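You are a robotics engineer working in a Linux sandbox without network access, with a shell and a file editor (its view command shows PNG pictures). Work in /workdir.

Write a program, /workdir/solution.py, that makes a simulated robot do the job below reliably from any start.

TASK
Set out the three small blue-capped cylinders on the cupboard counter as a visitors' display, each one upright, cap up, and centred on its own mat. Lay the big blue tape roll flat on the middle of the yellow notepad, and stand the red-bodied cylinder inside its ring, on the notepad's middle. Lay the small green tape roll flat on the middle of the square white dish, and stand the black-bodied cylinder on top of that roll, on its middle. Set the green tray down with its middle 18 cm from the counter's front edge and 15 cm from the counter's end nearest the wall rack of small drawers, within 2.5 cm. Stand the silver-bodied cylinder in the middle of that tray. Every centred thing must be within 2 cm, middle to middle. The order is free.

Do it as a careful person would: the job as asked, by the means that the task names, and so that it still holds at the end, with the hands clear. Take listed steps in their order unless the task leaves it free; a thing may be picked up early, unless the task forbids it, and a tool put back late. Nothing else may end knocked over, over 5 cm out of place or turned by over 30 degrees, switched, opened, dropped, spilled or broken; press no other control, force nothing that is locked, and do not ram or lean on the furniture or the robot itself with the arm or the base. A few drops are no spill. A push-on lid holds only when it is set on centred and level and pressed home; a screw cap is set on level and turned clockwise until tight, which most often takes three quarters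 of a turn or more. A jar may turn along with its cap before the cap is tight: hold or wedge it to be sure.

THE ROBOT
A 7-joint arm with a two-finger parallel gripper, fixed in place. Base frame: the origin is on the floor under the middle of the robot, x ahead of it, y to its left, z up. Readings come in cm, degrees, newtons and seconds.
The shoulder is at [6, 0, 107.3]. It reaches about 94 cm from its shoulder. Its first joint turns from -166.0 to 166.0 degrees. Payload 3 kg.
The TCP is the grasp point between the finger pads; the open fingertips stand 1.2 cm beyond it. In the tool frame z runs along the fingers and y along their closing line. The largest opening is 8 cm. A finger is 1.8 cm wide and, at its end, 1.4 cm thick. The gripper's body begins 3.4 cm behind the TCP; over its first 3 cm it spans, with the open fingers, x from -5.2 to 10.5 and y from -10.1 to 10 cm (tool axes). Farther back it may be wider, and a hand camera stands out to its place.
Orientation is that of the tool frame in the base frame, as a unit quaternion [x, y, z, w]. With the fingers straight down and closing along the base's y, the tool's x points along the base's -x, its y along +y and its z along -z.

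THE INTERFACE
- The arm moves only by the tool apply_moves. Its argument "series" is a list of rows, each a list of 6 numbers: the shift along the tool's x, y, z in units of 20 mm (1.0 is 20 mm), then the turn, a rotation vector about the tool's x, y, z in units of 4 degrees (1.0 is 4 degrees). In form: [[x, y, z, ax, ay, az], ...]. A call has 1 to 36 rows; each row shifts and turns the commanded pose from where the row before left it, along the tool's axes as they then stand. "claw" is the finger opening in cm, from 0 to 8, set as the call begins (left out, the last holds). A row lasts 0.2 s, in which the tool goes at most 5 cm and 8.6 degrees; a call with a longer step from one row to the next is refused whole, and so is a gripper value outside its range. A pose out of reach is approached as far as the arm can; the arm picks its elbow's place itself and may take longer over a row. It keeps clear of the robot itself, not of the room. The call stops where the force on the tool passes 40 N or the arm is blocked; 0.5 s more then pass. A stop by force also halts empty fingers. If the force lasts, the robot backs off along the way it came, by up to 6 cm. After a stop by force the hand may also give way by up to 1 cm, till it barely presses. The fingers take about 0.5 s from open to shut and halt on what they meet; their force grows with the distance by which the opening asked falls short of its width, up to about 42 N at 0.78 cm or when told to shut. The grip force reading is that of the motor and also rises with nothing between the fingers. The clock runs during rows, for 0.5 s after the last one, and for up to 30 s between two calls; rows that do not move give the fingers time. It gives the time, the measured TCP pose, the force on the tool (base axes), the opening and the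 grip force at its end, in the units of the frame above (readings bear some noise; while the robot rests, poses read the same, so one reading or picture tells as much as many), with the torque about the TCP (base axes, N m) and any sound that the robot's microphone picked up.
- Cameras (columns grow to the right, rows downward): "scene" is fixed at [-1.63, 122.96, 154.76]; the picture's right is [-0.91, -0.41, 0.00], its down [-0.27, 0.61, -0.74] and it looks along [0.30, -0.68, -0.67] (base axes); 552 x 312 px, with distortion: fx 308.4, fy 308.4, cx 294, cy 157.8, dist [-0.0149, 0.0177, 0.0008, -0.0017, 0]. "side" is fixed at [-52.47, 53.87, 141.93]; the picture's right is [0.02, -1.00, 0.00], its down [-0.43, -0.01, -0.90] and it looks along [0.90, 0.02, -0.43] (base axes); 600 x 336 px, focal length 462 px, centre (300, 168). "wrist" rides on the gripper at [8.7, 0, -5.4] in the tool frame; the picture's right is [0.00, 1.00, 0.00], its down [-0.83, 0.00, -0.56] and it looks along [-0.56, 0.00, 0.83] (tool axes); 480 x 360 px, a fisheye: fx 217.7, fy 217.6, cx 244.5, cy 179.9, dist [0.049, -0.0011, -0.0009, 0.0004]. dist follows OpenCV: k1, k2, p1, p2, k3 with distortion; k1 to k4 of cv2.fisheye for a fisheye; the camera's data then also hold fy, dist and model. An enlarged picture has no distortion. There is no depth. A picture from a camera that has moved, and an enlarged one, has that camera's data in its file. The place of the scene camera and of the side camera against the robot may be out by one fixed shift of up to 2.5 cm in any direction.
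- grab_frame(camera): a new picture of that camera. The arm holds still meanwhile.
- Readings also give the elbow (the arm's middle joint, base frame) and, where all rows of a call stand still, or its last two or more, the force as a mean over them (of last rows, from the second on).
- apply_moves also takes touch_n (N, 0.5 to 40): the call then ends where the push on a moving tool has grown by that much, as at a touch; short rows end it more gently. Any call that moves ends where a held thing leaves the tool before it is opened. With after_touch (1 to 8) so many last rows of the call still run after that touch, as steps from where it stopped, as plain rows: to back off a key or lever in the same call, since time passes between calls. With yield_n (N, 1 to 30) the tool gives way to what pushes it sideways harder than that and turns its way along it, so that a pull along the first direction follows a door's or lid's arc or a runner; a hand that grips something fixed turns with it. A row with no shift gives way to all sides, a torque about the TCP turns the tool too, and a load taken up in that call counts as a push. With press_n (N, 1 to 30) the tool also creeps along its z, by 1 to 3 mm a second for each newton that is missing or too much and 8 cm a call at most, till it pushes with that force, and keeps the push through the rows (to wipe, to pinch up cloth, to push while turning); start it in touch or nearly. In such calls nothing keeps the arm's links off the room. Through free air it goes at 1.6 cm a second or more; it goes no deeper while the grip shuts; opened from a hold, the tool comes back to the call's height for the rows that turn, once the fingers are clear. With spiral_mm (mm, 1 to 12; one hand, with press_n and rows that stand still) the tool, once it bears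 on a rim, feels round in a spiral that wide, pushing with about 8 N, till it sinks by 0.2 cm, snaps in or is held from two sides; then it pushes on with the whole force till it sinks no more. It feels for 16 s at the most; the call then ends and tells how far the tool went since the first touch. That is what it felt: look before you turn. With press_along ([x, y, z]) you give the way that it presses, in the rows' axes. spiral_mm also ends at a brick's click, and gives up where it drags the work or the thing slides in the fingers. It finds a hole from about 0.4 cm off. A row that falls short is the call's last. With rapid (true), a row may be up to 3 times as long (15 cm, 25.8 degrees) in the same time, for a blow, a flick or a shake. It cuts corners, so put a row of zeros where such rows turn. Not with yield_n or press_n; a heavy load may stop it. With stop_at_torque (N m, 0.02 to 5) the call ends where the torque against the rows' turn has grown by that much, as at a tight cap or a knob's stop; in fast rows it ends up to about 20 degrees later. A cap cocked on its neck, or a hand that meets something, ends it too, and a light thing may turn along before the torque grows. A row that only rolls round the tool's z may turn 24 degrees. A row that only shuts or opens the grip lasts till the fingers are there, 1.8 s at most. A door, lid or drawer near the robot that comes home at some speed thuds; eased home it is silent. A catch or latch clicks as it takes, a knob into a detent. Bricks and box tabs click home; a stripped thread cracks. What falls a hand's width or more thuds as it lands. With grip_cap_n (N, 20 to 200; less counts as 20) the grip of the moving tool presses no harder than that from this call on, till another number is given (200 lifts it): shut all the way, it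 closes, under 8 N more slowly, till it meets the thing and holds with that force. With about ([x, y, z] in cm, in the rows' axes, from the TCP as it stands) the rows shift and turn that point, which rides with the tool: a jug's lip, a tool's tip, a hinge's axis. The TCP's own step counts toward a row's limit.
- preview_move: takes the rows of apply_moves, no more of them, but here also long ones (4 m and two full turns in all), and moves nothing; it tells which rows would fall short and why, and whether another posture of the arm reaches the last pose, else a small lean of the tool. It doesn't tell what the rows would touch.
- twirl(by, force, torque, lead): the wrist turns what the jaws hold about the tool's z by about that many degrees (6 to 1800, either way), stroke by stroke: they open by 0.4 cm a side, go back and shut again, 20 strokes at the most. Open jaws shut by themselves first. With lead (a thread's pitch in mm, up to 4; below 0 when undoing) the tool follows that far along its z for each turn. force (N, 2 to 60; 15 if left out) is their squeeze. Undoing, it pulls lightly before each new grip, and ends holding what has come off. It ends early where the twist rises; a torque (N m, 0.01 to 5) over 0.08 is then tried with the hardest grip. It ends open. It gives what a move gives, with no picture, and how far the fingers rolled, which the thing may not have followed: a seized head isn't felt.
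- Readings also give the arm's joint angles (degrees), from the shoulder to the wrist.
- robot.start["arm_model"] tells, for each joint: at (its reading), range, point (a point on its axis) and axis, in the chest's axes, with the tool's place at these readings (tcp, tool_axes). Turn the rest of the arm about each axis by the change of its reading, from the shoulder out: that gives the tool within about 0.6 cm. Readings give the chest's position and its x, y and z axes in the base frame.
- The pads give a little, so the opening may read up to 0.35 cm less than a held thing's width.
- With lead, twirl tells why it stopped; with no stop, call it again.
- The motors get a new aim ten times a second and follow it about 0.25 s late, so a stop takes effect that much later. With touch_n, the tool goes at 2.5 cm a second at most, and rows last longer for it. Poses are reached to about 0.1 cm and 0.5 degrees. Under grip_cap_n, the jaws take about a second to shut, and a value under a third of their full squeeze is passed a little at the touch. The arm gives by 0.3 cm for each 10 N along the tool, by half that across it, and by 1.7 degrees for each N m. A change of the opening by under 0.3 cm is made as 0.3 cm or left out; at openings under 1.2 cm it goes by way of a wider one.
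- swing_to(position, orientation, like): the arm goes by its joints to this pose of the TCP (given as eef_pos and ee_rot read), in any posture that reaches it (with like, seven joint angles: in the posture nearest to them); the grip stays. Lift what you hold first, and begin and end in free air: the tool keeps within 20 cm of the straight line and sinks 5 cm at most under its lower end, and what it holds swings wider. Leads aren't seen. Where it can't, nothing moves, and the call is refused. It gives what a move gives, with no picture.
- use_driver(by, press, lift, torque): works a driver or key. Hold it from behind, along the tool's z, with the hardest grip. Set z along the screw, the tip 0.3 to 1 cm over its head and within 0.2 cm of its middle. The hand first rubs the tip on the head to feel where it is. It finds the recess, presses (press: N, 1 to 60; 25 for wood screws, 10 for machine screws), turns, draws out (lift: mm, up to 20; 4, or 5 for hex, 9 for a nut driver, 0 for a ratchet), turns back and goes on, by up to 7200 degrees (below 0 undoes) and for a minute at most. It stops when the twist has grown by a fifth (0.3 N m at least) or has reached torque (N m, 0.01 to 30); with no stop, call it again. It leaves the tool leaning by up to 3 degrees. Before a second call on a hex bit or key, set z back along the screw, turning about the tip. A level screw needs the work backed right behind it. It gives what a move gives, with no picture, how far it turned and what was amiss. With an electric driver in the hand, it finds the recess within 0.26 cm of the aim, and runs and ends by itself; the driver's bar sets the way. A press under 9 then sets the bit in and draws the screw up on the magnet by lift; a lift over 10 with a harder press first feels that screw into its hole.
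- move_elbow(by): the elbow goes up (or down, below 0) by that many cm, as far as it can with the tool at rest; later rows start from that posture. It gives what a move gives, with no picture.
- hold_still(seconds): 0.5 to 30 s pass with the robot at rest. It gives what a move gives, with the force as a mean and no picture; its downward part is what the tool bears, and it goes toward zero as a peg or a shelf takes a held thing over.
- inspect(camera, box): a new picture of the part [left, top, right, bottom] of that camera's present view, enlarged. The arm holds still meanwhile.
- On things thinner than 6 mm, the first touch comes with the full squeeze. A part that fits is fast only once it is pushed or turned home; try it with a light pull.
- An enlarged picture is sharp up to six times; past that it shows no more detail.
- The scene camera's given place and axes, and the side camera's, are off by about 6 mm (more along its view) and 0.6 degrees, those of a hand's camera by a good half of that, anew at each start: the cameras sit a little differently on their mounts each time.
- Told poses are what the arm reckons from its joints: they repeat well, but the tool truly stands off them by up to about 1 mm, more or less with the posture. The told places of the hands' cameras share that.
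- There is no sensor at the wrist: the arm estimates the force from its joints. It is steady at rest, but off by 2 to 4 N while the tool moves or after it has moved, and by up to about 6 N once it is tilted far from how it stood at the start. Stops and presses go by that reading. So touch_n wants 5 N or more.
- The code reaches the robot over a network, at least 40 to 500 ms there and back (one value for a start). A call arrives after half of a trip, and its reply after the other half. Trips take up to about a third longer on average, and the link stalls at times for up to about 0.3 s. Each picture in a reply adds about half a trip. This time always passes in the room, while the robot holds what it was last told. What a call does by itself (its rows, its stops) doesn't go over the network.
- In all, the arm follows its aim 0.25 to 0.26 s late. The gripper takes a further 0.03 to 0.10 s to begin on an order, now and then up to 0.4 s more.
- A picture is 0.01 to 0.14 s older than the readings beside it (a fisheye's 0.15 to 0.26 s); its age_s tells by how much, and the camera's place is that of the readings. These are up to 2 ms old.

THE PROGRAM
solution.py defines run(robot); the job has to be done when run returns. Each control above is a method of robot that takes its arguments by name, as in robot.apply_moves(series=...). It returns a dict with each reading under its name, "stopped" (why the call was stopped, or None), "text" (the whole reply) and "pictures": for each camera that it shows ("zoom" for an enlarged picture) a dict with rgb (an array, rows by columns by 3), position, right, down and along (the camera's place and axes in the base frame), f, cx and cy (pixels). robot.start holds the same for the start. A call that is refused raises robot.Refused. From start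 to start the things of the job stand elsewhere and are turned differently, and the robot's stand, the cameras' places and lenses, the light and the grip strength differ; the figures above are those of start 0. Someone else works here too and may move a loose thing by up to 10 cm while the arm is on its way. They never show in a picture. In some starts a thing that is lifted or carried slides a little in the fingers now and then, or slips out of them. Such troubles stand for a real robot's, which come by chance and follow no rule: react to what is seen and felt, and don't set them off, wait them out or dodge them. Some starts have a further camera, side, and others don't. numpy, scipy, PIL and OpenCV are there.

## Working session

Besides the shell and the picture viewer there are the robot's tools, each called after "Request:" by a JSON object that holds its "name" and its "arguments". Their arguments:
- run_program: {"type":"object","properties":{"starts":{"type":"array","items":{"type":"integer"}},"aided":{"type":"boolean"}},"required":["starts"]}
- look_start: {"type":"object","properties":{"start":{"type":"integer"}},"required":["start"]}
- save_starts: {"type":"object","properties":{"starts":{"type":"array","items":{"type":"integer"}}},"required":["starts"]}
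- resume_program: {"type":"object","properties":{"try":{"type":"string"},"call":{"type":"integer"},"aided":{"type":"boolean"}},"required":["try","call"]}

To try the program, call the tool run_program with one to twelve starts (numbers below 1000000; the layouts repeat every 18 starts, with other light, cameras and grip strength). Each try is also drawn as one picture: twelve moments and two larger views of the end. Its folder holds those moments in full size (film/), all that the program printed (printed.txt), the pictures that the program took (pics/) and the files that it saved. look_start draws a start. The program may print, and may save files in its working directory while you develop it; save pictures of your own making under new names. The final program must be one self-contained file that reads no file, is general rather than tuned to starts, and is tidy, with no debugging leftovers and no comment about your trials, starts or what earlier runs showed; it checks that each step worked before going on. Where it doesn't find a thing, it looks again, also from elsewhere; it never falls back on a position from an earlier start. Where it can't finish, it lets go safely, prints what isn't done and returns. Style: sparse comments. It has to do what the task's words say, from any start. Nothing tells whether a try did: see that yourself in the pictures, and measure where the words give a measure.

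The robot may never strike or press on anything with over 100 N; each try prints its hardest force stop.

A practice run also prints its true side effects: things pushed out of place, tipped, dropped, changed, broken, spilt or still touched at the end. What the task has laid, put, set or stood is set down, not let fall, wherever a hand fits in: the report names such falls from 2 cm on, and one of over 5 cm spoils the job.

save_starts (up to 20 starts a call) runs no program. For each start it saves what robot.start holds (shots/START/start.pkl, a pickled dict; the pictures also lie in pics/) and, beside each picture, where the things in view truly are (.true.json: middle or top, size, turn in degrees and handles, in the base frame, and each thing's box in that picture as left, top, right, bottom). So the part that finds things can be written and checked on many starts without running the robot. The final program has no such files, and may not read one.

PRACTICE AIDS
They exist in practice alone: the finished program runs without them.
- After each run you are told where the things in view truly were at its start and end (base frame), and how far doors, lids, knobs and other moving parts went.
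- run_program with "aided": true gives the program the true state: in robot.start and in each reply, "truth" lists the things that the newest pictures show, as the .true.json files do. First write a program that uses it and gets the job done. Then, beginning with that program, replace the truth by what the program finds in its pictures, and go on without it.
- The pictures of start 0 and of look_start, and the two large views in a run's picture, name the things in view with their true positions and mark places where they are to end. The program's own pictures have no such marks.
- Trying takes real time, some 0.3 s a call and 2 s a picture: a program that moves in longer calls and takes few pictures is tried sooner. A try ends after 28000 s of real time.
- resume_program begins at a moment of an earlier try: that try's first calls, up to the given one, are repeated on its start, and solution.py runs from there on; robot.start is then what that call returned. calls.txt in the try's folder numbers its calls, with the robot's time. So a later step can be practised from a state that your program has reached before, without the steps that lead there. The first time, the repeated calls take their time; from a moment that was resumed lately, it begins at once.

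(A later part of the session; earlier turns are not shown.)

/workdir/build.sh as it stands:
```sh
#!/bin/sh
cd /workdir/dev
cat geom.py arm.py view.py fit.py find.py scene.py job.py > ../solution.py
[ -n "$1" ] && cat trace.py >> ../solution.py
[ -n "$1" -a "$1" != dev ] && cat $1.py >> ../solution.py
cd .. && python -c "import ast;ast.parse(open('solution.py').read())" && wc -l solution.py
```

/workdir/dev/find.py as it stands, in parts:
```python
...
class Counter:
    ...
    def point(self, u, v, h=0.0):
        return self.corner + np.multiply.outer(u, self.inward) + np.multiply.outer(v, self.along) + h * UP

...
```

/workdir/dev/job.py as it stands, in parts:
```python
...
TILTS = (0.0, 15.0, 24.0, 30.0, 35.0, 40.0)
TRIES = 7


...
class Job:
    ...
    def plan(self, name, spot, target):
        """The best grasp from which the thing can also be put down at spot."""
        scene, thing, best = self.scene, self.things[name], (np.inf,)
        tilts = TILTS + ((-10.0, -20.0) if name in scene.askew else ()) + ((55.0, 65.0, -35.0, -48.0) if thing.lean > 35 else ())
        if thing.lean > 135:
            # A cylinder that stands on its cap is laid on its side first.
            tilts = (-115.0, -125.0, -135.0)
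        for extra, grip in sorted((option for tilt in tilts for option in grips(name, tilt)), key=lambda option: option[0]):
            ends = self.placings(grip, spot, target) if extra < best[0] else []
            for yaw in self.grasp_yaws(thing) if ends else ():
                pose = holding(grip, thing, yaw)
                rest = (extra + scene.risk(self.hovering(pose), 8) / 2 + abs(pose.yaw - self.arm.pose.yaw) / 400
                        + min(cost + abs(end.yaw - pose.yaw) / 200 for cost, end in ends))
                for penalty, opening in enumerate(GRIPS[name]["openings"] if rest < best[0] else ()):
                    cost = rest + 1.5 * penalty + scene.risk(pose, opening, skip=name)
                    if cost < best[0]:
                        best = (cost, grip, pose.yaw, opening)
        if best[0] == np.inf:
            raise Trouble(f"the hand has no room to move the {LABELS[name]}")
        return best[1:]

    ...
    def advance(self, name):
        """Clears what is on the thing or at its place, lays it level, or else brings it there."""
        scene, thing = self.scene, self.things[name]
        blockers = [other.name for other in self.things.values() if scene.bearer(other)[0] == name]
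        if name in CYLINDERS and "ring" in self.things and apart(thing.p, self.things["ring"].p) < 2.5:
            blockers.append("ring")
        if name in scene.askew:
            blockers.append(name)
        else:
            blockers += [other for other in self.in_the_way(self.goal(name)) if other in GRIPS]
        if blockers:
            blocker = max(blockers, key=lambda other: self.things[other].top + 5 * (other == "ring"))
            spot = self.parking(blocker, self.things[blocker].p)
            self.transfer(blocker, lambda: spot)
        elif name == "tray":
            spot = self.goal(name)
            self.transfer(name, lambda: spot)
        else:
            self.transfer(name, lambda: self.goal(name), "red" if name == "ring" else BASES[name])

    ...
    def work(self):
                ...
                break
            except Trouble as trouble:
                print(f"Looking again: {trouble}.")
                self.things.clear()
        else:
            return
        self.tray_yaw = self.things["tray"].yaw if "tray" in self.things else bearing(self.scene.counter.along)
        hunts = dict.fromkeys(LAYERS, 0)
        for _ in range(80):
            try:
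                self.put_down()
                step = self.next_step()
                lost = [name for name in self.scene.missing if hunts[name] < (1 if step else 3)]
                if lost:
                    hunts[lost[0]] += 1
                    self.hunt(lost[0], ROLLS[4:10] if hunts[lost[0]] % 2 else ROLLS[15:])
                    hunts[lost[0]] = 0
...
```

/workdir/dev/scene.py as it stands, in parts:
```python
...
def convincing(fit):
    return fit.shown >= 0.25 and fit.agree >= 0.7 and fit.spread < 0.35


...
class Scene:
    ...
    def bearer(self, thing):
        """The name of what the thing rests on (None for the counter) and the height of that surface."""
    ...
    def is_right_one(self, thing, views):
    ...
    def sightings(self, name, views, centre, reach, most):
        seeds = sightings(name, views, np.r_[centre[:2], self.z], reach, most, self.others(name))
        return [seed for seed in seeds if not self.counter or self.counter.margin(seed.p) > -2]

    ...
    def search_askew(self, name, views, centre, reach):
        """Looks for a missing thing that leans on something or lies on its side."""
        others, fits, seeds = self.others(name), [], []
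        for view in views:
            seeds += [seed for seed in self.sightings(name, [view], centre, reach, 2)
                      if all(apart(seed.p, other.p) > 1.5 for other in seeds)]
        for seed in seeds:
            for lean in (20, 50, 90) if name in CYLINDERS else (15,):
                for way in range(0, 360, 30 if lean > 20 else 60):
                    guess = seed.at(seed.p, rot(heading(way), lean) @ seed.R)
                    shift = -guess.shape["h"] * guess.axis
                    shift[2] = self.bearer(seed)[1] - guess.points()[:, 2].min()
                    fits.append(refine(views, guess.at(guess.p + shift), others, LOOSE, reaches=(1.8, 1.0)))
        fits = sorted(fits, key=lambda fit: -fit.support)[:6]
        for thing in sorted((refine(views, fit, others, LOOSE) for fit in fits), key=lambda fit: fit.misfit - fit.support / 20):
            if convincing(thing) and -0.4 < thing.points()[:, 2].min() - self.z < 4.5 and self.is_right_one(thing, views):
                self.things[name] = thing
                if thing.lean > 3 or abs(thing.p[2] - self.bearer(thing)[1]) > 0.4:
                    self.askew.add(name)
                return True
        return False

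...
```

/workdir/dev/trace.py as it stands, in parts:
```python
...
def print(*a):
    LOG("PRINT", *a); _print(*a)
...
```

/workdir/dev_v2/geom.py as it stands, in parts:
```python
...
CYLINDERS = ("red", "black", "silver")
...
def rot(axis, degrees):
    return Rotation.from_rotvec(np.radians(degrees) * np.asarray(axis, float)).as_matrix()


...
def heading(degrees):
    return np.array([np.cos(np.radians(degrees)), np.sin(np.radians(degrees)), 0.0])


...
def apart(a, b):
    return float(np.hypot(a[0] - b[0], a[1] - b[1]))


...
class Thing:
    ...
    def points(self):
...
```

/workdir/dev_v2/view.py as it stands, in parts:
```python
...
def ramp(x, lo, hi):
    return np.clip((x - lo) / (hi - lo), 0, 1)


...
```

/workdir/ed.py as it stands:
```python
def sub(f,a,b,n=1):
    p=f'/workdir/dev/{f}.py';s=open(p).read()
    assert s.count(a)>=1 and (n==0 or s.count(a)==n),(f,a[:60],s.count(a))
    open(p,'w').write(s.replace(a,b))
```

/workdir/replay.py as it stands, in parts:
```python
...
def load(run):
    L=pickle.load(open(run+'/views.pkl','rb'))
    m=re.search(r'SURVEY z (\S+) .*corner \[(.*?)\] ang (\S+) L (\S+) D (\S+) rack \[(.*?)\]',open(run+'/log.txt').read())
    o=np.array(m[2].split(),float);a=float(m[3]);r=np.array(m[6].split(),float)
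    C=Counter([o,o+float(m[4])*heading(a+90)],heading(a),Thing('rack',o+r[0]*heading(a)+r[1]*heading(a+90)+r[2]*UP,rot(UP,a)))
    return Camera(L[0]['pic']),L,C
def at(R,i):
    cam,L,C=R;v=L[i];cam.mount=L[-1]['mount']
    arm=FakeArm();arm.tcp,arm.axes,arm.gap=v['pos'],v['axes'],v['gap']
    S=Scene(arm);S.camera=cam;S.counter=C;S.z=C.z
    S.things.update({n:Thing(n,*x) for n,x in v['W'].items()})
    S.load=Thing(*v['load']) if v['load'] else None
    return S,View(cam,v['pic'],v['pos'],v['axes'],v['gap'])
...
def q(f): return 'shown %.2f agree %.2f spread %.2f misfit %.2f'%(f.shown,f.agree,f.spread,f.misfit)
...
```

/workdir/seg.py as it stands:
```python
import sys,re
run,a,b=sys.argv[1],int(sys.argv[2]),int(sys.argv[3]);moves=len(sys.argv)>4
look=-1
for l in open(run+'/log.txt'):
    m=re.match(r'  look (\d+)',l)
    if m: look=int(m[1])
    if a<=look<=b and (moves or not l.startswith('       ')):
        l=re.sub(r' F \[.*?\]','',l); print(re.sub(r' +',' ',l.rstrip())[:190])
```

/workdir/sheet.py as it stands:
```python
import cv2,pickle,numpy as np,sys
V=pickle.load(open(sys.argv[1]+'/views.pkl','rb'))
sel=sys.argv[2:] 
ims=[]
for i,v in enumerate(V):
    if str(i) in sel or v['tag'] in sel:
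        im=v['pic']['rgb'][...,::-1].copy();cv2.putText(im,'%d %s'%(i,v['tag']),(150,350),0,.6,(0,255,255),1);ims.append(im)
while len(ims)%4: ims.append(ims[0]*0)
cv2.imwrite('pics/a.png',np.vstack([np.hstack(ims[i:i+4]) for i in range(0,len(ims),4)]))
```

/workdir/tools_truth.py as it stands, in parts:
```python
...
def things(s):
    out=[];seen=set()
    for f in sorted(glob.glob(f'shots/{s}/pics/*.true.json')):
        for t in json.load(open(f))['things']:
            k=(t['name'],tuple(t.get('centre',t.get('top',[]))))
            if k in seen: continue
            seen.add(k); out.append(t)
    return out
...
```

```bash
cd /workdir && sed -n 268,296p dev/job.py; python seg.py runs/018_start118 108 130
```

```text
                spot = tray.at(counter.point(TRAY_SPOT[0] + du, TRAY_SPOT[1] + dv), rot(UP, yaw + turn))
                fixed = [other for other in self.in_the_way(spot) if other not in GRIPS]
                spots.append((spot, 100 * len(fixed) + 0.3 * counter.cover(spot) + 0.3 * np.hypot(du, dv) + turn / 30))
        return min(spots, key=lambda spot: spot[1])[0]

    def goal(self, name):
        if name == "tray":
            return self.tray_spots()
        base = self.things[BASES[name]]
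        middle = self.things["red"].p if name == "ring" else base.p
        return Thing(name, [*middle[:2], base.p[2] + base.shape.get("floor", base.shape["h"])])

    def offset(self, name):
        """How far the thing is from where it belongs, in cm; infinite if it does not rest on its base."""
        thing, base = self.things.get(name), BASES[name]
        if not thing or name in self.scene.askew or self.scene.bearer(thing)[0] != base:
            return np.inf
        if name == "ring" and ("red" not in self.things or apart(thing.p, self.things["red"].p) > 1.9):
            return np.inf
        if name == "roll" and np.abs((thing.p - self.things[base].p) @ self.things[base].R)[:2].max() > 0.7:
            return np.inf
        return apart(thing.p, self.things[base].p if base else self.scene.counter.point(*TRAY_SPOT))

    def done(self, name):
        return self.offset(name) < dict(ring=1.7, tray=1.6, red=0.7 if self.offset("ring") > 1.7 else 1.5).get(name, 1.3)

    def in_the_way(self, spot):
        """The names of the things that leave no room at spot."""
        def touching(other):
 look 108 t 755.6
 search black False
 ASKEW black False
 truth {'name': 'insulating tape', 'centre': [12.4, 49.8, 90.7], 'yaw': 49.0, 'tilt': 0, 'foot_top_z': [89.8, 91.7]}
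 truth {'name': 'finished small-bore cylinder', 'centre': [19.4, 50.3, 91.5], 'yaw': -62.0, 'tilt': 90, 'foot_top_z': [88.7, 94.3]}
 truth {'name': 'finished large-bore cylinder', 'centre': [21.2, 45.3, 90.7], 'yaw': -135.0, 'tilt': 0, 'foot_top_z': [89.5, 92.0]}
 truth {'name': 'cylinder cap', 'centre': [20.5, 50.9, 91.5], 'yaw': -62.0, 'tilt': 90, 'foot_top_z': [88.7, 94.3]}
 truth {'name': 'cylinder cap', 'centre': [21.2, 45.3, 92.0], 'yaw': -135.0, 'tilt': 0, 'foot_top_z': [91.6, 92.4]}
 UPTURNED black False
 look 109 t 764.5
 fit black [18.06 41.7 0. ] -> [17.93 42.03 2.5 ] shown 0.50 agree 0.46 spread 0.14 misfit 1.28
 fit black [ 5.66 52.38 0.3 ] -> [ 5.66 52.38 2.2 ] shown 1.00 agree 0.00 spread 5.00 misfit 3.00
 search black False
 fit black [24.2 58.6 0. ] -> [24.21 58.43 0. ] shown 1.00 agree 0.38 spread 0.09 misfit 1.14
 fit black [18.01 41.61 0. ] -> [17.9 42.02 2.5 ] shown 0.50 agree 0.46 spread 0.14 misfit 1.26
 fit black [24.72 83.49 0. ] -> [24.53 84.06 0. ] shown 1.00 agree 0.54 spread 0.19 misfit 0.75
 fit black [22.25 41.34 0. ] -> [21.63 41.37 0. ] shown 0.56 agree 0.33 spread 0.17 misfit 1.15
 fit black [ 5.66 52.38 0.3 ] -> [ 5.66 52.38 2.2 ] shown 1.00 agree 0.00 spread 5.00 misfit 3.00
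 search black False
 look 110 t 770.1
 fit black [23.31 84.33 0. ] -> [23.63 84.51 0. ] shown 1.00 agree 0.42 spread 0.08 misfit 1.03
 search black False
 look 111 t 773.2
 fit black [23.31 84.33 0. ] -> [23.5 84.65 -0. ] shown 1.00 agree 0.40 spread 0.08 misfit 1.08
 search black False
 ASKEW black False
 truth {'name': 'insulating tape', 'centre': [12.4, 49.8, 90.7], 'yaw': 49.0, 'tilt': 0, 'foot_top_z': [89.8, 91.7]}
 truth {'name': 'finished small-bore cylinder', 'centre': [19.4, 50.3, 91.5], 'yaw': -62.0, 'tilt': 90, 'foot_top_z': [88.7, 94.3]}
 truth {'name': 'finished large-bore cylinder', 'centre': [21.2, 45.3, 90.7], 'yaw': -135.0, 'tilt': 0, 'foot_top_z': [89.5, 92.0]}
 truth {'name': 'cylinder cap', 'centre': [20.5, 50.9, 91.5], 'yaw': -62.0, 'tilt': 90, 'foot_top_z': [88.7, 94.3]}
 truth {'name': 'cylinder cap', 'centre': [21.2, 45.3, 92.0], 'yaw': -135.0, 'tilt': 0, 'foot_top_z': [91.6, 92.4]}
 UPTURNED black False
 look 112 t 780.1
 fit black [12.67 47.06 0. ] -> [13.28 46.92 0. ] shown 1.00 agree 0.25 spread 0.10 misfit 1.42
 fit black [ 5.66 52.38 0.3 ] -> [ 5.66 52.38 2.2 ] shown 1.00 agree 0.00 spread 5.00 misfit 3.00
 search black False
 fit black [12.8 46.93 0. ] -> [13.27 46.88 0. ] shown 1.00 agree 0.29 spread 0.10 misfit 1.42
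 fit black [24.67 57.13 0. ] -> [24.51 57.33 0. ] shown 1.00 agree 0.44 spread 0.11 misfit 0.97
 fit black [49.56 56.61 0. ] -> [50.19 56.61 0. ] shown 1.00 agree 0.50 spread 0.17 misfit 0.73
 search black False
 look 113 t 785.0
 fit black [14.51 40.15 0. ] -> [14.01 40.93 2.5 ] shown 1.00 agree 0.23 spread 0.11 misfit 1.37
 search black False
 look 114 t 790.3
 look 115 t 795.4
 look 116 t 801.5
 look 117 t 807.6
 fit black [12.52 47.21 0. ] -> [11.74 47.53 -0. ] shown 1.00 agree 0.21 spread 0.07 misfit 1.87
 search black False
 ASKEW black True [11.09 47.77 1.9 ] [19.5 50.33 91.38] axis [0.88 0.47 0.04] lean 88
 truth {'name': 'insulating tape', 'centre': [12.4, 49.8, 90.7], 'yaw': 49.0, 'tilt': 0, 'foot_top_z': [89.8, 91.7]}
 truth {'name': 'finished small-bore cylinder', 'centre': [19.4, 50.3, 91.5], 'yaw': -62.0, 'tilt': 90, 'foot_top_z': [88.7, 94.3]}
 truth {'name': 'finished large-bore cylinder', 'centre': [21.2, 45.3, 90.7], 'yaw': -135.0, 'tilt': 0, 'foot_top_z': [89.5, 92.0]}
 truth {'name': 'cylinder cap', 'centre': [20.5, 50.9, 91.5], 'yaw': -62.0, 'tilt': 90, 'foot_top_z': [88.7, 94.3]}
 truth {'name': 'cylinder cap', 'centre': [21.2, 45.3, 92.0], 'yaw': -135.0, 'tilt': 0, 'foot_top_z': [91.6, 92.4]}
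PRINT Trying again: the hand has no room to move the black cylinder.
PRINT Trying again: the hand has no room to move the black cylinder.
PRINT Trying again: the hand has no room to move the black cylinder.
PRINT Trying again: the hand has no room to move the black cylinder.
PLAN tray [37.26 24.38 0.35] -> [18. 14.3 0. ] grip [ 0. -5.55 1.7 ] yaw 135 open 3.0
 look 118 t 818.5
 fit tray [37.26 24.38 0.35] -> [37.2 24.3 0. ] shown 0.91 agree 0.25 spread 0.03 misfit 0.77
 LOSE tray
 fit tray [37.26 24.38 0. ] -> [37.2 24.3 0. ] shown 0.91 agree 0.25 spread 0.03 misfit 0.77
 fit tray [37.27 20.42 0. ] -> [37.2 23.4 0. ] shown 0.79 agree 0.25 spread 1.26 misfit 1.19
 fit tray [41.72 19.94 0. ] -> [41.45 20.06 -0. ] shown 0.86 agree 0.25 spread 0.04 misfit 0.12
 search tray False
PRINT Trying again: the green tray is no longer where it was.
 look 119 t 825.2
 look 120 t 830.7
 look 121 t 837.8
 look 122 t 844.5
 fit tray [37.26 24.35 0. ] -> [37.3 24.65 0. ] shown 1.00 agree 0.62 spread 0.02 misfit 2.11
 fit tray [41.21 29.31 0. ] -> [41.37 29.25 0. ] shown 1.00 agree 0.25 spread 0.04 misfit 1.55
 fit tray [33.29 29.29 0. ] -> [33.34 29.23 0. ] shown 0.96 agree 0.25 spread 0.04 misfit 1.76
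 search tray False
 ASKEW tray True [37.27 24.32 1.07] [54.6 52.19 90.54] axis [ 0.04 -0.04 1. ] lean 3
 truth {'name': 'finished goods tray', 'centre': [54.6, 52.2, 90.7], 'yaw': -45.0, 'tilt': 3, 'foot_top_z': [89.5, 91.9]}
PLAN tray [37.27 24.35 0.37] -> [18. 14.3 0. ] grip [ 0. -5.55 1.7 ] yaw 135 open 3.0
 look 123 t 854.8
 fit tray [37.27 24.35 0.37] -> [37.22 24.27 0. ] shown 0.91 agree 0.25 spread 0.03 misfit 0.80
 LOSE tray
 fit tray [37.27 24.35 0. ] -> [37.22 24.27 0. ] shown 0.91 agree 0.25 spread 0.03 misfit 0.80
 fit tray [37.28 20.39 0. ] -> [37.23 22.73 0. ] shown 0.74 agree 0.25 spread 1.38 misfit 1.08
 fit tray [33.32 20.39 0. ] -> [33.15 20.15 -0. ] shown 1.00 agree 0.25 spread 0.07 misfit 0.69
 search tray False
PRINT Trying again: the green tray is no longer where it was.
 look 124 t 861.4
 look 125 t 866.9
 look 126 t 874.0
 look 127 t 880.8
 fit tray [37.27 24.32 0. ] -> [37.3 24.65 0. ] shown 1.00 agree 0.63 spread 0.02 misfit 2.00
 fit tray [41.23 29.28 0. ] -> [41.39 29.24 0. ] shown 1.00 agree 0.25 spread 0.04 misfit 1.61
 fit tray [33.31 29.26 0. ] -> [33.35 29.23 0. ] shown 0.96 agree 0.25 spread 0.04 misfit 1.75
 search tray False
 ASKEW tray True [37.28 24.34 1.05] [54.59 52.21 90.53] axis [ 0.04 -0.04 1. ] lean 3
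 truth {'name': 'finished goods tray', 'centre': [54.6, 52.2, 90.7], 'yaw': -45.0, 'tilt': 3, 'foot_top_z': [89.5, 91.9]}
PLAN tray [37.28 24.37 0.35] -> [18. 14.3 0. ] grip [ 0. -5.55 1.7 ] yaw 135 open 3.0
 look 128 t 891.1
 fit tray [37.28 24.37 0.35] -> [37.22 24.28 0. ] shown 0.91 agree 0.25 spread 0.03 misfit 0.82
 LOSE tray
 fit tray [37.28 24.37 0. ] -> [37.22 24.28 0. ] shown 0.91 agree 0.25 spread 0.03 misfit 0.83
 fit tray [37.29 20.41 0. ] -> [37.22 23.35 0. ] shown 0.78 agree 0.25 spread 1.30 misfit 1.20
 fit tray [33.33 20.4 0. ] -> [33.16 20.14 -0. ] shown 1.00 agree 0.25 spread 0.07 misfit 0.67
 search tray False
PRINT Trying again: the green tray is no longer where it was.
 look 129 t 897.8
 look 130 t 903.3
```

```bash
cd /workdir && cp -r dev dev_v3 && python - <<'E'
from ed import sub
sub('scene','''            if convincing(thing) and -0.4 < thing.points()[:, 2].min() - self.z < 4.5 and self.is_right_one(thing, views):
                self.things[name] = thing
                if thing.lean > 3 or abs(thing.p[2] - self.bearer(thing)[1]) > 0.4:
''','''            heights = thing.points()[:, 2]
            if convincing(thing) and -0.4 < heights.min() - self.z < 4.5 and self.is_right_one(thing, views):
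                self.things[name] = thing
                if thing.lean > 3 or np.ptp(heights) > thing.shape["h"] + 0.35 or abs(thing.p[2] - self.bearer(thing)[1]) > 0.4:
''')
sub('job','''        tilts = TILTS + ((-10.0, -20.0) if name in scene.askew else ()) + ((55.0, 65.0, -35.0, -48.0) if thing.lean > 35 else ())
''','''        tilts = TILTS + ((-10.0, -20.0) if name in scene.askew else ()) + (LYING_TILTS if thing.lean > 35 else ())
''')
sub('job','''TRIES = 7
''','''LYING_TILTS = (55.0, 65.0, 78.0, 90.0, -35.0, -48.0, -62.0, -90.0)
TRIES = 12
''')
sub('job','''        if name in CYLINDERS and "ring" in self.things and apart(thing.p, self.things["ring"].p) < 2.5:
''','''        ring = self.things.get("ring")
        if name in CYLINDERS and ring and apart(thing.p, ring.p) < (7.6 if "ring" in scene.askew else 2.5):
''')
sub('job','for _ in range(80):','for _ in range(100):')
E
./build.sh drops
```

```text
1710 solution.py
```

Request:
{"name": "run_program", "arguments": {"starts": [117,118,120], "aided": true}}

```text
start 117: the program ran to its end; ended at 1223 s after 686 calls; force stops 0; side effects: none; picture: runs/019_start117/film.png
truly, at the start (base frame, cm): masking tape middle [36.6, 39.1, 90.7], turned 78.0 degrees; notepad middle [66.7, 15.2, 89.9], turned -88.0 degrees; finished large-bore cylinder middle [48.0, 16.0, 90.7], turned 180.0 degrees; insulating tape middle [52.1, -16.0, 90.4], turned 121.0 degrees; weighing dish top [32.6, 26.1, 89.8], turned -73.0 degrees; finished small-bore cylinder middle [48.0, 27.0, 90.7], turned 180.0 degrees; finished goods tray middle [68.6, -10.2, 90.2], turned -90.0 degrees; cupboard counter top [50.0, 20.0, 89.5], turned 180.0 degrees; finished large-bore cylinder middle [37.0, 17.0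, 90.7], turned 180.0 degrees; finished goods tray top [68.6, -10.2, 89.8], turned -90.0 degrees; cylinder cap middle [37.0, 17.0, 92.0], turned 180.0 degrees; large piston middle [37.0, 17.0, 91.0], turned 120.0 degrees; cylinder cap middle [48.0, 16.0, 92.0], turned 180.0 degrees; batch card middle [40.0, 5.0, 89.7], its own corners [[36.2, 11.3, 89.5], [36.2, -1.4, 89.5], [43.8, -1.4, 89.5], [43.8, 11.3, 89.5]], 100% lying open; cylinder cap middle [48.0, 27.0, 92.0], turned 180.0 degrees; weighing dish middle [32.6, 26.1, 90.0], turned -73.0 degrees
truly, at the end (base frame, cm): masking tape middle [66.1, 14.8, 91.5], turned 97.0 degrees; notepad middle [66.7, 15.2, 89.9], turned -88.0 degrees; finished large-bore cylinder middle [67.1, 14.9, 91.5], turned 170.0 degrees; insulating tape middle [32.6, 26.1, 90.7], turned -76.0 degrees; weighing dish top [32.6, 26.1, 89.8], turned -73.0 degrees; finished small-bore cylinder middle [32.7, 26.2, 92.9], turned -143.0 degrees; finished goods tray middle [46.5, -11.7, 90.2], turned -90.0 degrees; cupboard counter top [50.0, 20.0, 89.5], turned 180.0 degrees; finished large-bore cylinder middle [46.4, -12.0, 91.0], turned 175.0 degrees; finished goods tray top [46.5, -11.7, 89.8], turned -90.0 degrees; cylinder cap middle [46.4, -12.0, 92.3], turned 175.0 degrees; large piston middle [46.3, -12.0, 91.3], turned 106.0 degrees; batch card middle [40.0, 5.0, 89.7], its own corners [[36.2, 11.3, 89.5], [36.2, -1.4, 89.5], [43.8, -1.4, 89.5], [43.8, 11.3, 89.5]], 100% lying open; bolts drawer middle [82.2, -5.7, 114.1], slid to 0.0 (shut 0.0, open 10.5); cylinder cap middle [67.1, 14.9, 92.8], turned 170.0 degrees; rework drawer middle [82.2, -15.1, 114.1], slid to 0.0 (shut 0.0, open 10.5)
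truly, parts that move: springs drawer slides from 0 (shut) to 105 (open) mm: 0 at the start, 0 to 0 on the way, 0 at the end; bolts drawer slides from 0 (shut) to 105 (open) mm: 0 at the start, 0 to 0 on the way, 0 at the end; rework drawer slides from 0 (shut) to 105 (open) mm: 0 at the start, 0 to 0 on the way, 0 at the end; pistons drawer slides from 0 (shut) to 105 (open) mm: 0 at the start, 0 to 0 on the way, 0 at the end
Trying again: test drop of roll.
Trying again: the green tape roll is no longer where it was.
Trying again: test drop of tray.
Trying again: the green tray is no longer where it was.
Trying again: test drop of red.
Trying again: test drop of ring.
Trying again: test drop of black.
Trying again: test drop of black.
Trying again: the black cylinder was not found.
Trying again: test drop of silver.
The display is set out.

start 118: the program ran to its end; ended at 1898 s after 1036 calls; force stops 0; side effects: cylinder black tipped; cylinder black piston tipped; cylinder black spring tipped; picture: runs/019_start118/film.png
truly, at the start (base frame, cm): masking tape middle [7.8, 65.8, 90.7], turned -135.0 degrees; notepad middle [49.5, 70.7, 89.9], turned -45.0 degrees; finished large-bore cylinder middle [29.7, 52.3, 90.7], turned -135.0 degrees; insulating tape middle [37.7, 47.3, 90.4], turned 53.0 degrees; weighing dish top [12.3, 49.6, 89.8], turned -169.0 degrees; finished small-bore cylinder middle [21.9, 60.1, 90.7], turned -135.0 degrees; finished goods tray middle [63.0, 49.4, 90.2], turned -45.0 degrees; cupboard counter top [28.3, 56.6, 89.5], turned -135.0 degrees; finished large-bore cylinder middle [21.2, 45.3, 90.7], turned -135.0 degrees; finished goods tray top [63.0, 49.4, 89.8], turned -45.0 degrees; weighing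 dish middle [12.3, 49.6, 90.0], turned -169.0 degrees; sponge middle [-1.4, 76.4, 91.1]; cylinder cap middle [21.2, 45.3, 92.0], turned -135.0 degrees; cylinder cap middle [21.9, 60.1, 92.0], turned -135.0 degrees; cylinder cap middle [29.7, 52.3, 92.0], turned -135.0 degrees
truly, at the end (base frame, cm): masking tape middle [48.5, 70.9, 91.5], turned 20.0 degrees; notepad middle [49.5, 70.7, 89.9], turned -45.0 degrees; finished large-bore cylinder middle [49.5, 70.6, 91.5], turned 21.0 degrees; insulating tape middle [12.3, 49.7, 90.7], turned 24.0 degrees; weighing dish top [12.3, 49.6, 89.8], turned -168.0 degrees; finished small-bore cylinder middle [21.5, 59.7, 91.5], turned 165.0 degrees; finished goods tray middle [48.0, 31.5, 90.2], turned -45.0 degrees; cupboard counter top [28.3, 56.6, 89.5], turned -135.0 degrees; finished large-bore cylinder middle [48.0, 31.3, 91.0], turned 180.0 degrees; finished goods tray top [48.0, 31.5, 89.8], turned -45.0 degrees; weighing dish middle [12.3, 49.6, 90.0], turned -168.0 degrees; batch card middle [31.7, 38.4, 89.7], its own corners [[24.5, 40.1, 89.5], [33.7, 31.3, 89.5], [38.9, 36.8, 89.5], [29.7, 45.5, 89.5]], 100% lying open; cylinder cap middle [21.9, 61.0, 91.5], turned 165.0 degrees; cylinder cap middle [48.0, 31.3, 92.3], turned -180.0 degrees
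truly, parts that move: bolts drawer slides from 0 (shut) to 105 (open) mm: 0 at the start, 0 to 0 on the way, 0 at the end; rework drawer slides from 0 (shut) to 105 (open) mm: 0 at the start, 0 to 0 on the way, 0 at the end; pistons drawer slides from 0 (shut) to 105 (open) mm: 0 at the start, 0 to 0 on the way, 0 at the end; springs drawer slides from 0 (shut) to 105 (open) mm: 0 at the start, 0 to 0 on the way, 0 at the end
Trying again: test drop of roll.
Trying again: the green tape roll is no longer where it was.
Trying again: test drop of tray.
Trying again: the green tray is no longer where it was.
Trying again: test drop of red.
Trying again: test drop of ring.
Trying again: the blue tape roll slipped out of the fingers.
Trying again: test drop of black.
Trying again: test drop of black.
Trying again: the green tray slipped out of the fingers.
Trying again: test drop of silver.
Trying again: the blue tape roll slipped out of the fingers.
Trying again: the black cylinder slipped out of the fingers.
Not in place: black cylinder.

start 120: the program ran to its end; ended at 2369 s after 1347 calls; force stops 0; side effects: cylinder silver tipped; cylinder silver piston tipped; cylinder silver spring tipped; picture: runs/019_start120/film.png
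truly, at the start (base frame, cm): masking tape middle [4.2, 55.2, 90.7], turned -135.0 degrees; notepad middle [42.4, 58.9, 89.9], turned 128.0 degrees; finished large-bore cylinder middle [26.2, 41.7, 90.7], turned -135.0 degrees; insulating tape middle [37.6, 17.8, 90.4], turned -74.0 degrees; weighing dish top [6.3, 40.8, 89.8], turned -145.0 degrees; finished small-bore cylinder middle [18.4, 49.5, 90.7], turned -135.0 degrees; finished goods tray middle [58.8, 39.4, 90.2], turned -45.0 degrees; cupboard counter top [24.7, 46.0, 89.5], turned -135.0 degrees; finished large-bore cylinder middle [17.7, 34.6, 90.7], turned -135.0 degrees; finished goods tray top [58.8, 39.4, 89.8], turned -45.0 degrees; cylinder cap middle [18.4, 49.5, 92.0], turned -135.0 degrees; cylinder cap middle [17.7, 34.6, 92.0], turned -135.0 degrees; weighing dish middle [6.3, 40.8, 90.0], turned -145.0 degrees; cylinder cap middle [26.2, 41.7, 92.0], turned -135.0 degrees; sponge middle [-4.9, 65.8, 91.1]; batch card middle [28.3, 28.3, 89.7], its own corners [[21.1, 30.1, 89.5], [30.1, 21.1, 89.5], [35.5, 26.5, 89.5], [26.5, 35.5, 89.5]], 100% lying open
truly, at the end (base frame, cm): masking tape middle [42.1, 58.2, 91.5], turned 163.0 degrees; notepad middle [42.4, 58.9, 89.9], turned 128.0 degrees; finished large-bore cylinder middle [42.7, 59.0, 91.5], turned -147.0 degrees; insulating tape middle [6.0, 40.9, 90.7], turned -68.0 degrees; weighing dish top [6.1, 40.7, 89.8], turned -145.0 degrees; finished small-bore cylinder middle [5.9, 40.8, 92.9], turned 83.0 degrees; finished goods tray middle [44.6, 21.1, 90.2], turned -45.0 degrees; cupboard counter top [24.7, 46.0, 89.5], turned -135.0 degrees; finished large-bore cylinder middle [56.0, 31.6, 91.5], turned 122.0 degrees;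 finished goods tray top [44.6, 21.1, 89.8], turned -45.0 degrees; batch card middle [28.3, 28.3, 89.7], its own corners [[21.1, 30.1, 89.5], [30.1, 21.1, 89.5], [35.5, 26.5, 89.5], [26.5, 35.5, 89.5]], 100% lying open; cylinder cap middle [57.1, 32.3, 91.5], turned 122.0 degrees; bolts drawer middle [65.7, 50.5, 114.1], slid to 0.0 (shut 0.0, open 10.5); rework drawer middle [72.3, 43.9, 114.1], slid to 0.0 (shut 0.0, open 10.5); pistons drawer middle [59.0, 57.2, 114.1], slid to 0.0 (shut 0.0, open 10.5); cylinder cap middle [42.7, 59.0, 92.8], turned -147.0 degrees
truly, parts that move: bolts drawer slides from 0 (shut) to 105 (open) mm: 0 at the start, 0 to 0 on the way, 0 at the end; rework drawer slides from 0 (shut) to 105 (open) mm: 0 at the start, 0 to 0 on the way, 0 at the end; pistons drawer slides from 0 (shut) to 105 (open) mm: 0 at the start, 0 to 0 on the way, 0 at the end; springs drawer slides from 0 (shut) to 105 (open) mm: 0 at the start, 0 to 0 on the way, 0 at the end
Trying again: test drop of roll.
Trying again: the green tray slipped out of the fingers.
Trying again: test drop of tray.
Trying again: the green tray is no longer where it was.
Trying again: test drop of red.
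Trying again: the blue tape roll slipped out of the fingers.
Trying again: test drop of ring.
Trying again: test drop of black.
Trying again: test drop of black.
Trying again: test drop of silver.
Trying again: the silver cylinder was not found.
Trying again: the blue tape roll slipped out of the fingers.
Trying again: a place that had to be looked at is out of reach.
Trying again: the silver cylinder slipped out of the fingers.
Trying again: the silver cylinder is no longer where it was.
Trying again: the silver cylinder was not found.
Trying again: a place that had to be looked at is out of reach.
Trying again: the silver cylinder was not found.
Not in place: silver cylinder.
```

```bash
cd /workdir && python summ.py 'runs/019*' | cut -c1-2500; grep -n "DROP\|ASKEW\|PLAN black\|PLAN silver\|UPTURNED" runs/019_start118/log.txt | cut -c1-170 | tail -42
```

```text
019_start117 looks 183 t 1220.5 | sw sw sw sw sw sw sw S z89.56 L91.8 D62.4 @12<test drop of roll.> @15 LOSE roll @15<the green tape roll is no longer where it was.> roll=inf @30<test drop of tray.> sw @32 LOSE tray @32<the green tray is no longer where it was.> tray=8.05 @47<test drop of red.> red=0.45 @59<test drop of ring.> ring=inf ring=0.75 roll=0.09 @87<test drop of black.> @88 black moved 1.6 @93<test drop of black.> @129<the black cylinder was not found.> tray=0.87 @140<test drop of silver.> silver=inf @164 load? @165 load? @166 load? black=inf silver=0.27 @176 load? black=0.04 I CPU 50.3
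019_start118 looks 270 t 1893.1 | sw sw sw sw sw sw S z89.50 L91.6 D62.4 @12<test drop of roll.> @15 LOSE roll @15<the green tape roll is no longer where it was.> roll=inf @30<test drop of tray.> @32 LOSE tray @32<the green tray is no longer where it was.> tray=5.35 @47<test drop of red.> red=0.04 sw @55 dish moved 1.4 @59<test drop of ring.> sw ring=inf @73<the blue tape roll slipped out of the fingers.> @78 dish moved 1.3 roll=0.17 @83 load? @84 load? @85<test drop of black.> @86 black moved 1.7 @90 load? @91<test drop of black.> @99 load? @100 load? @101 load? @102 LOSE black black=inf sw @110 load? @111 load? @112 load? @113 LOSE black black=inf @121 load? @122 load? @123 load? @124 LOSE black black=inf @132 load? @133 load? @134 load? @135 LOSE black black=inf @142<the green tray slipped out of the fingers.> tray=0.88 @154 load? @154<test drop of silver.> @162 LOSE tray silver=inf @166 LOSE tray tray=0.79 @177 load? silver=0.10 @181<the blue tape roll slipped out of the fingers.> ring=1.03 @191 load? @192 load? @193 load? @194 LOSE black black=inf sw @202 load? @203 load? @204 load? @205 LOSE black black=inf @219 load? @220 load? @221 load? @222 LOSE black black=inf @230 load? @231 load? @232 load? @233 LOSE black black=inf @247 load? @248 load? @249 load? @250 LOSE black black=inf sw @257<the black cylinder slipped out of the fingers.> @263 LOSE black I @270<Not in place: black cylinder.> CPU 88.2
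019_start120 looks 388 t 2366.3 | sw sw sw sw sw sw sw S z89.60 L91.5 D62.4 @12<test drop of roll.> roll=0.32 @22<the green tray slipped out of the fingers.> @28<test drop of tray.> @30 LOSE tray @30<the green tray is no longer where it was.> @39<test drop of red.> red=0.25 @49<the blue tape roll slipped out of the fingers.> @55<test drop of ring.> ring=inf @70 load? @71<test drop of black.> @72 black moved 1.8 @76 load? @77<test drop of black.> black=inf tray=20.11 tray=0.82 @128<test drop of silver.> @136 load? @137 load? @138 load? @139 LOSE silver silver=inf @175<the silver cylinder was not found.> sw @177<the blue tape roll slipped out of the fingers.> ring=0.95 black=0.27 @218<a place that had to be looked at is out of reach.> @224<the silver cylinder slipped out of the fingers.> @232 load? @233 load? @234 load? @235 LOSE silver silver=inf @243 load? @244 load? @245 load? @246 LOSE silver silver=inf @254 load? @255 load? @256 load? @257 LOSE silver silver=inf @265 load? @266 load? @267 load? @268 LOSE silver silver=inf sw @293 LOSE silver @293<the silver cylinder is no longer where it was.> @333<the silver cylinder was not found.> @349 silver moved 4.9 @349<a place that had to be looked at is out of reach.> sw sw @384<the silver cylinder was not found.> I @388<Not in place: silver cylinder.> CPU 135.0
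50:DROP roll [ 8.56 51.06  4.4 ]
78:    ASKEW roll True [ 8.64 51.18  1.88] [15.32 51.04 91.38] axis [0. 0. 1.] lean 0
128:DROP tray [38.37 22.71  4.44]
157:    ASKEW tray True [38.42 22.66  1.03] [56.54 51.67 90.53] axis [ 0.03 -0.03  1.  ] lean 3
205:DROP red [32.02 41.05  4.19]
258:DROP ring [39.88 40.53  4.42]
276:    ASKEW ring True [39.73 40.57  3.43] [44.89 65.35 92.93] axis [-0.2  -0.2   0.96] lean 16
351:PLAN black [19.55 52.85 -0.  ] -> [ 5.53 52.23  2.2 ] grip [0.   0.   2.15] yaw 61 open 6.5
368:DROP black [ 7.33 51.85  4.25]
379:PLAN black [ 7.17 51.77  2.2 ] -> [ 5.5  52.24  2.2 ] grip [0.   0.   2.15] yaw 66 open 6.5
396:DROP black [ 9.85 51.26  4.31]
418:    ASKEW black True [15.33 50.46  1.73] [20.58 55.23 91.23] axis [ 0.93 -0.36  0.03] lean 88
424:PLAN black [14.74 51.78  1.68] -> [20. 53.  0.] grip [1.45 0.   0.3 ] yaw -21 open 6.5
471:    ASKEW black True [20.91 54.31  1.69] [21.84 61.89 91.19] axis [0.21 0.98 0.05] lean 87
476:PLAN black [19.7  53.51  1.62] -> [20. 53.  0.] grip [1.45 0.   0.3 ] yaw 76 open 6.5
522:    ASKEW black True [20.7  53.31  1.67] [22.4  61.03 91.17] axis [0.24 0.97 0.05] lean 87
525:PLAN black [19.46 52.55  1.59] -> [20. 53.  0.] grip [1.45 0.   0.3 ] yaw 75 open 6.5
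571:    ASKEW black True [20.55 53.12  1.72] [22.43 60.79 91.22] axis [0.22 0.98 0.05] lean 87
574:PLAN black [19.33 52.33  1.65] -> [20. 53.  0.] grip [1.45 0.   0.3 ] yaw 75 open 6.5
621:    ASKEW black True [20.73 53.3   1.7 ] [22.42 61.04 91.2 ] axis [0.22 0.97 0.04] lean 87
662:PLAN silver [ 8.73 42.89 -0.  ] -> [18.12 14.13  0.3 ] grip [0.   0.   2.15] yaw 131 open 6.5
679:DROP silver [23.48 14.11  4.41]
697:    ASKEW silver True [22.24 13.94  2.38] [51.16 34.1  91.88] axis [-0.31 -0.32  0.9 ] lean 26
701:PLAN silver [22.88 13.95  1.08] -> [32. 14.  0.] grip [0.   0.   2.15] yaw 46 open 6.5
768:PLAN silver [31.8  14.23 -0.  ] -> [17.99 14.21  0.3 ] grip [0.   0.   2.15] yaw 128 open 6.5
837:PLAN black [19.5  52.52  1.63] -> [20. 53.  0.] grip [1.45 0.   0.3 ] yaw 75 open 6.5
883:    ASKEW black True [20.88 52.92  1.68] [22.8  60.88 91.18] axis [0.23 0.97 0.05] lean 87
886:PLAN black [19.65 52.15  1.62] -> [20. 53.  0.] grip [1.45 0.   0.3 ] yaw 75 open 6.5
929:    ASKEW black False
932:    UPTURNED black False 
955:    ASKEW black True [20.99 53.01  1.71] [22.81 61.02 91.21] axis [0.23 0.97 0.05] lean 87
958:PLAN black [19.76 52.25  1.64] -> [20. 53.  0.] grip [1.45 0.   0.3 ] yaw 76 open 6.5
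1001:    ASKEW black True [21.43 53.58  1.69] [22.73 61.74 91.19] axis [0.31 0.95 0.04] lean 87
1004:PLAN black [20.15 52.92  1.63] -> [20. 53.  0.] grip [1.45 0.   0.3 ] yaw 75 open 6.5
1047:    ASKEW black False
1050:    UPTURNED black False 
1073:    ASKEW black True [20.48 53.6   1.75] [22.04 61.09 91.25] axis [0.26 0.96 0.06] lean 87
1077:PLAN black [19.23 52.87  1.67] -> [20. 53.  0.] grip [1.45 0.   0.3 ] yaw 75 open 6.5
1123:    ASKEW black True [19.58 53.4   1.72] [21.54 60.31 91.22] axis [0.22 0.98 0.04] lean 88
1126:PLAN black [18.36 52.62  1.66] -> [20. 53.  0.] grip [1.45 0.   0.3 ] yaw 76 open 6.5
1151:    ASKEW black True [19.18 52.97  1.75] [21.56 59.72 91.25] axis [0.26 0.96 0.05] lean 87
1182:    ASKEW black True [19.24 52.98  1.8 ] [21.59 59.78 91.3 ] axis [0.26 0.97 0.04] lean 88
```

```bash
cd /workdir && grep -n "DROP silver\|ASKEW silver\|PLAN silver\|UPTURNED\|PRINT.*silver\|truth.*large-bore" runs/019_start120/log.txt | sed 's/finished large-bore cylinder/LB/' | cut -c1-150 | tail -48; python seg.py runs/019_start120 139 146
```

```text
1169:      truth {'name': 'LB', 'centre': [56.0, 31.6, 91.5], 'yaw': 122.0, 'tilt': 90, 'foot_top_z': [89.2, 93.7]}
1171:    UPTURNED silver False 
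1193:    ASKEW silver False
1194:      truth {'name': 'LB', 'centre': [56.0, 31.6, 91.5], 'yaw': 122.0, 'tilt': 90, 'foot_top_z': [89.2, 93.7]}
1196:    UPTURNED silver False 
1221:    ASKEW silver False
1222:      truth {'name': 'LB', 'centre': [56.0, 31.6, 91.5], 'yaw': 122.0, 'tilt': 90, 'foot_top_z': [89.2, 93.7]}
1223:    UPTURNED silver False 
1238:    ASKEW silver False
1239:      truth {'name': 'LB', 'centre': [56.0, 31.6, 91.5], 'yaw': 122.0, 'tilt': 90, 'foot_top_z': [89.2, 93.7]}
1241:    UPTURNED silver False 
1249:PLAN silver [22.63 62.23  0.  ] -> [17.96 14.19  0.3 ] grip [0.  0.  2.8] yaw 37 open 6.5
1256:PRINT Trying again: the silver cylinder is no longer where it was.
1266:    ASKEW silver False
1267:    UPTURNED silver False 
1288:    ASKEW silver False
1289:    UPTURNED silver False 
1304:    ASKEW silver False
1305:    UPTURNED silver False 
1332:    ASKEW silver False
1333:    UPTURNED silver False 
1355:    ASKEW silver False
1356:    UPTURNED silver False 
1369:    ASKEW silver False
1370:    UPTURNED silver False 
1402:    ASKEW silver False
1403:    UPTURNED silver False 
1404:PRINT Trying again: the silver cylinder was not found.
1414:    ASKEW silver False
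1415:    UPTURNED silver False 
1444:    ASKEW silver False
1445:    UPTURNED silver False 
1459:    ASKEW silver False
1460:    UPTURNED silver False 
1483:    ASKEW silver False
1484:    UPTURNED silver False 
1504:    ASKEW silver False
1505:    UPTURNED silver False 
1530:    ASKEW silver False
1531:    UPTURNED silver False 
1554:    ASKEW silver False
1555:    UPTURNED silver False 
1570:    ASKEW silver False
1571:    UPTURNED silver False 
1605:    ASKEW silver False
1606:    UPTURNED silver False 
1607:PRINT Trying again: the silver cylinder was not found.
1622:PRINT Not in place: silver cylinder.
 look 139 t 860.3
 fit tray [17.96 14.19 -0. ] -> [17.91 14.33 -0. ] shown 0.64 agree 0.25 spread 0.04 misfit 1.11
 fit silver [32.05 14.05 0. ] -> [32.05 14.05 0. ] shown 1.00 agree 0.00 spread 5.00 misfit 3.00
 LOSE silver
 search silver False
PLACED silver offset inf
 look 140 t 863.6
 search silver False
 look 141 t 868.6
 look 142 t 873.3
 look 143 t 879.0
 look 144 t 884.7
 fit silver [34.6 13.21 0. ] -> [34.05 13.5 -0. ] shown 1.00 agree 0.22 spread 0.04 misfit 1.56
 search silver False
 ASKEW silver False
 truth {'name': 'finished large-bore cylinder', 'centre': [55.8, 31.4, 91.5], 'yaw': 122.0, 'tilt': 90, 'foot_top_z': [89.2, 93.7]}
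 truth {'name': 'cylinder cap', 'centre': [56.9, 32.1, 91.5], 'yaw': 122.0, 'tilt': 90, 'foot_top_z': [89.2, 93.7]}
 UPTURNED silver False
 look 145 t 893.6
 search silver False
 search silver False
 look 146 t 898.2
 search silver False
 search silver False
```

```bash
cd /workdir && python sheet.py runs/019_start120 141 142 143 144
```

```text
(no output)
```

View /workdir/pics/a.png

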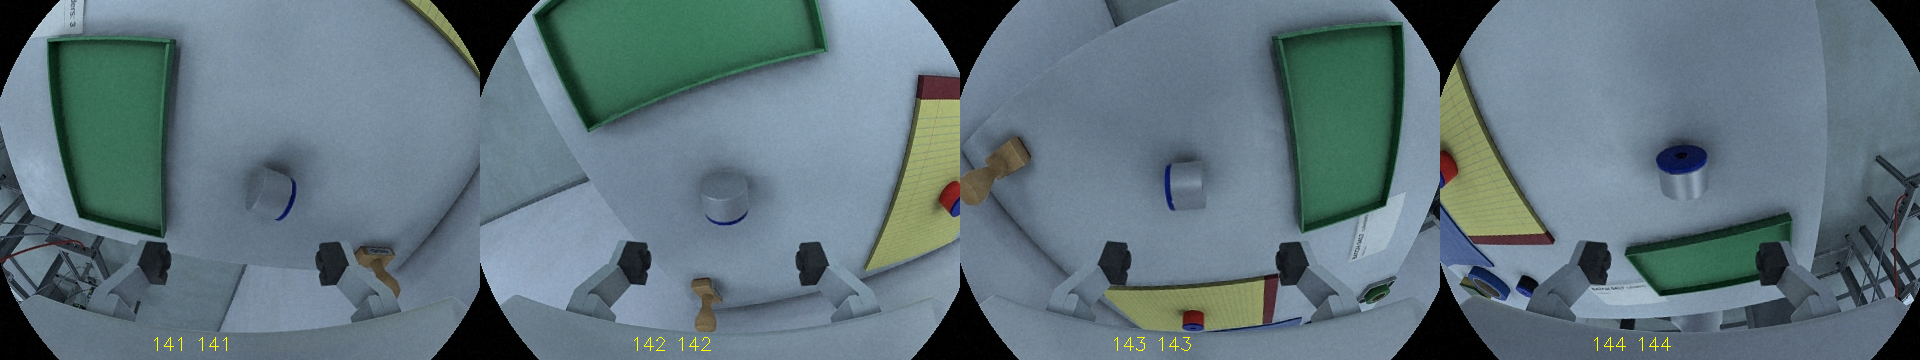

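```bash
cd /workdir && cat > t_lie.py <<'E'
from replay import *
run='runs/019_start120';R=load(run)
S,v=at(R,144);views=[at(R,i)[1] for i in (141,142,143,144)]
name='silver';centre=S.counter.point(32,14)
others,fits,seeds=S.others(name),[],[]
for view in views:
    seeds += [seed for seed in S.sightings(name, [view], centre, 12, 2) if all(apart(seed.p, other.p) > 1.5 for other in seeds)]
print([s.p for s in seeds])
for seed in seeds:
    for lean in (20,50,90):
        for way in range(0,360,30 if lean>20 else 60):
            guess = seed.at(seed.p, rot(heading(way), lean) @ seed.R)
            shift = -guess.shape["h"] * guess.axis
            shift[2] = S.bearer(seed)[1] - guess.points()[:, 2].min()
            fits.append(refine(views, guess.at(guess.p + shift), others, LOOSE, reaches=(1.8, 1.0)))
fits = sorted(fits, key=lambda fit: -fit.support)[:6]
for t in sorted((refine(views, fit, others, LOOSE) for fit in fits), key=lambda fit: fit.misfit - fit.support / 20):
    print(t.middle,t.axis,q(t),t.support,t.points()[:,2].min()-S.z,S.is_right_one(t,views))
E
python t_lie.py
```

```text
[array([57.48, 32.35, 89.6 ])]
[55.76 31.48 91.19] [0.84 0.54 0.02] shown 1.00 agree 1.00 spread 0.14 misfit 0.08 48 -0.4361822989871058 True
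[55.76 31.48 91.17] [0.84 0.54 0.02] shown 1.00 agree 1.00 spread 0.14 misfit 0.09 48 -0.4512083987726925 True
[55.77 31.48 91.19] [0.84 0.54 0.02] shown 1.00 agree 1.00 spread 0.14 misfit 0.09 48 -0.4334220515568603 True
[55.77 31.48 91.19] [0.84 0.54 0.02] shown 1.00 agree 1.00 spread 0.14 misfit 0.09 48 -0.4334396698860701 True
[55.77 31.49 91.19] [0.84 0.54 0.02] shown 1.00 agree 1.00 spread 0.14 misfit 0.09 48 -0.42970697740045694 True
[55.77 31.49 91.19] [0.84 0.54 0.02] shown 1.00 agree 1.00 spread 0.14 misfit 0.09 48 -0.4311536383402341 True
```

```bash
cd /workdir && python - <<'E'
from ed import sub
sub('scene','''            if convincing(thing) and -0.4 < heights.min() - self.z < 4.5 and self.is_right_one(thing, views):
                self.things[name] = thing
''','''            if convincing(thing) and -0.9 < heights.min() - self.z < 4.5 and self.is_right_one(thing, views):
                thing.p[2] += max(self.z - heights.min(), 0)
                self.things[name] = thing
''')
sub('job','''    return [(abs(tilt) / 15 + 6 * rise, Thing(''','''    cost = abs(tilt) / 15 + 30 * ramp(max(tilt - 66, -50 - tilt), 0, 24)
    return [(cost + 6 * rise, Thing(''')
E
./build.sh drops
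```

```text
1712 solution.py
```

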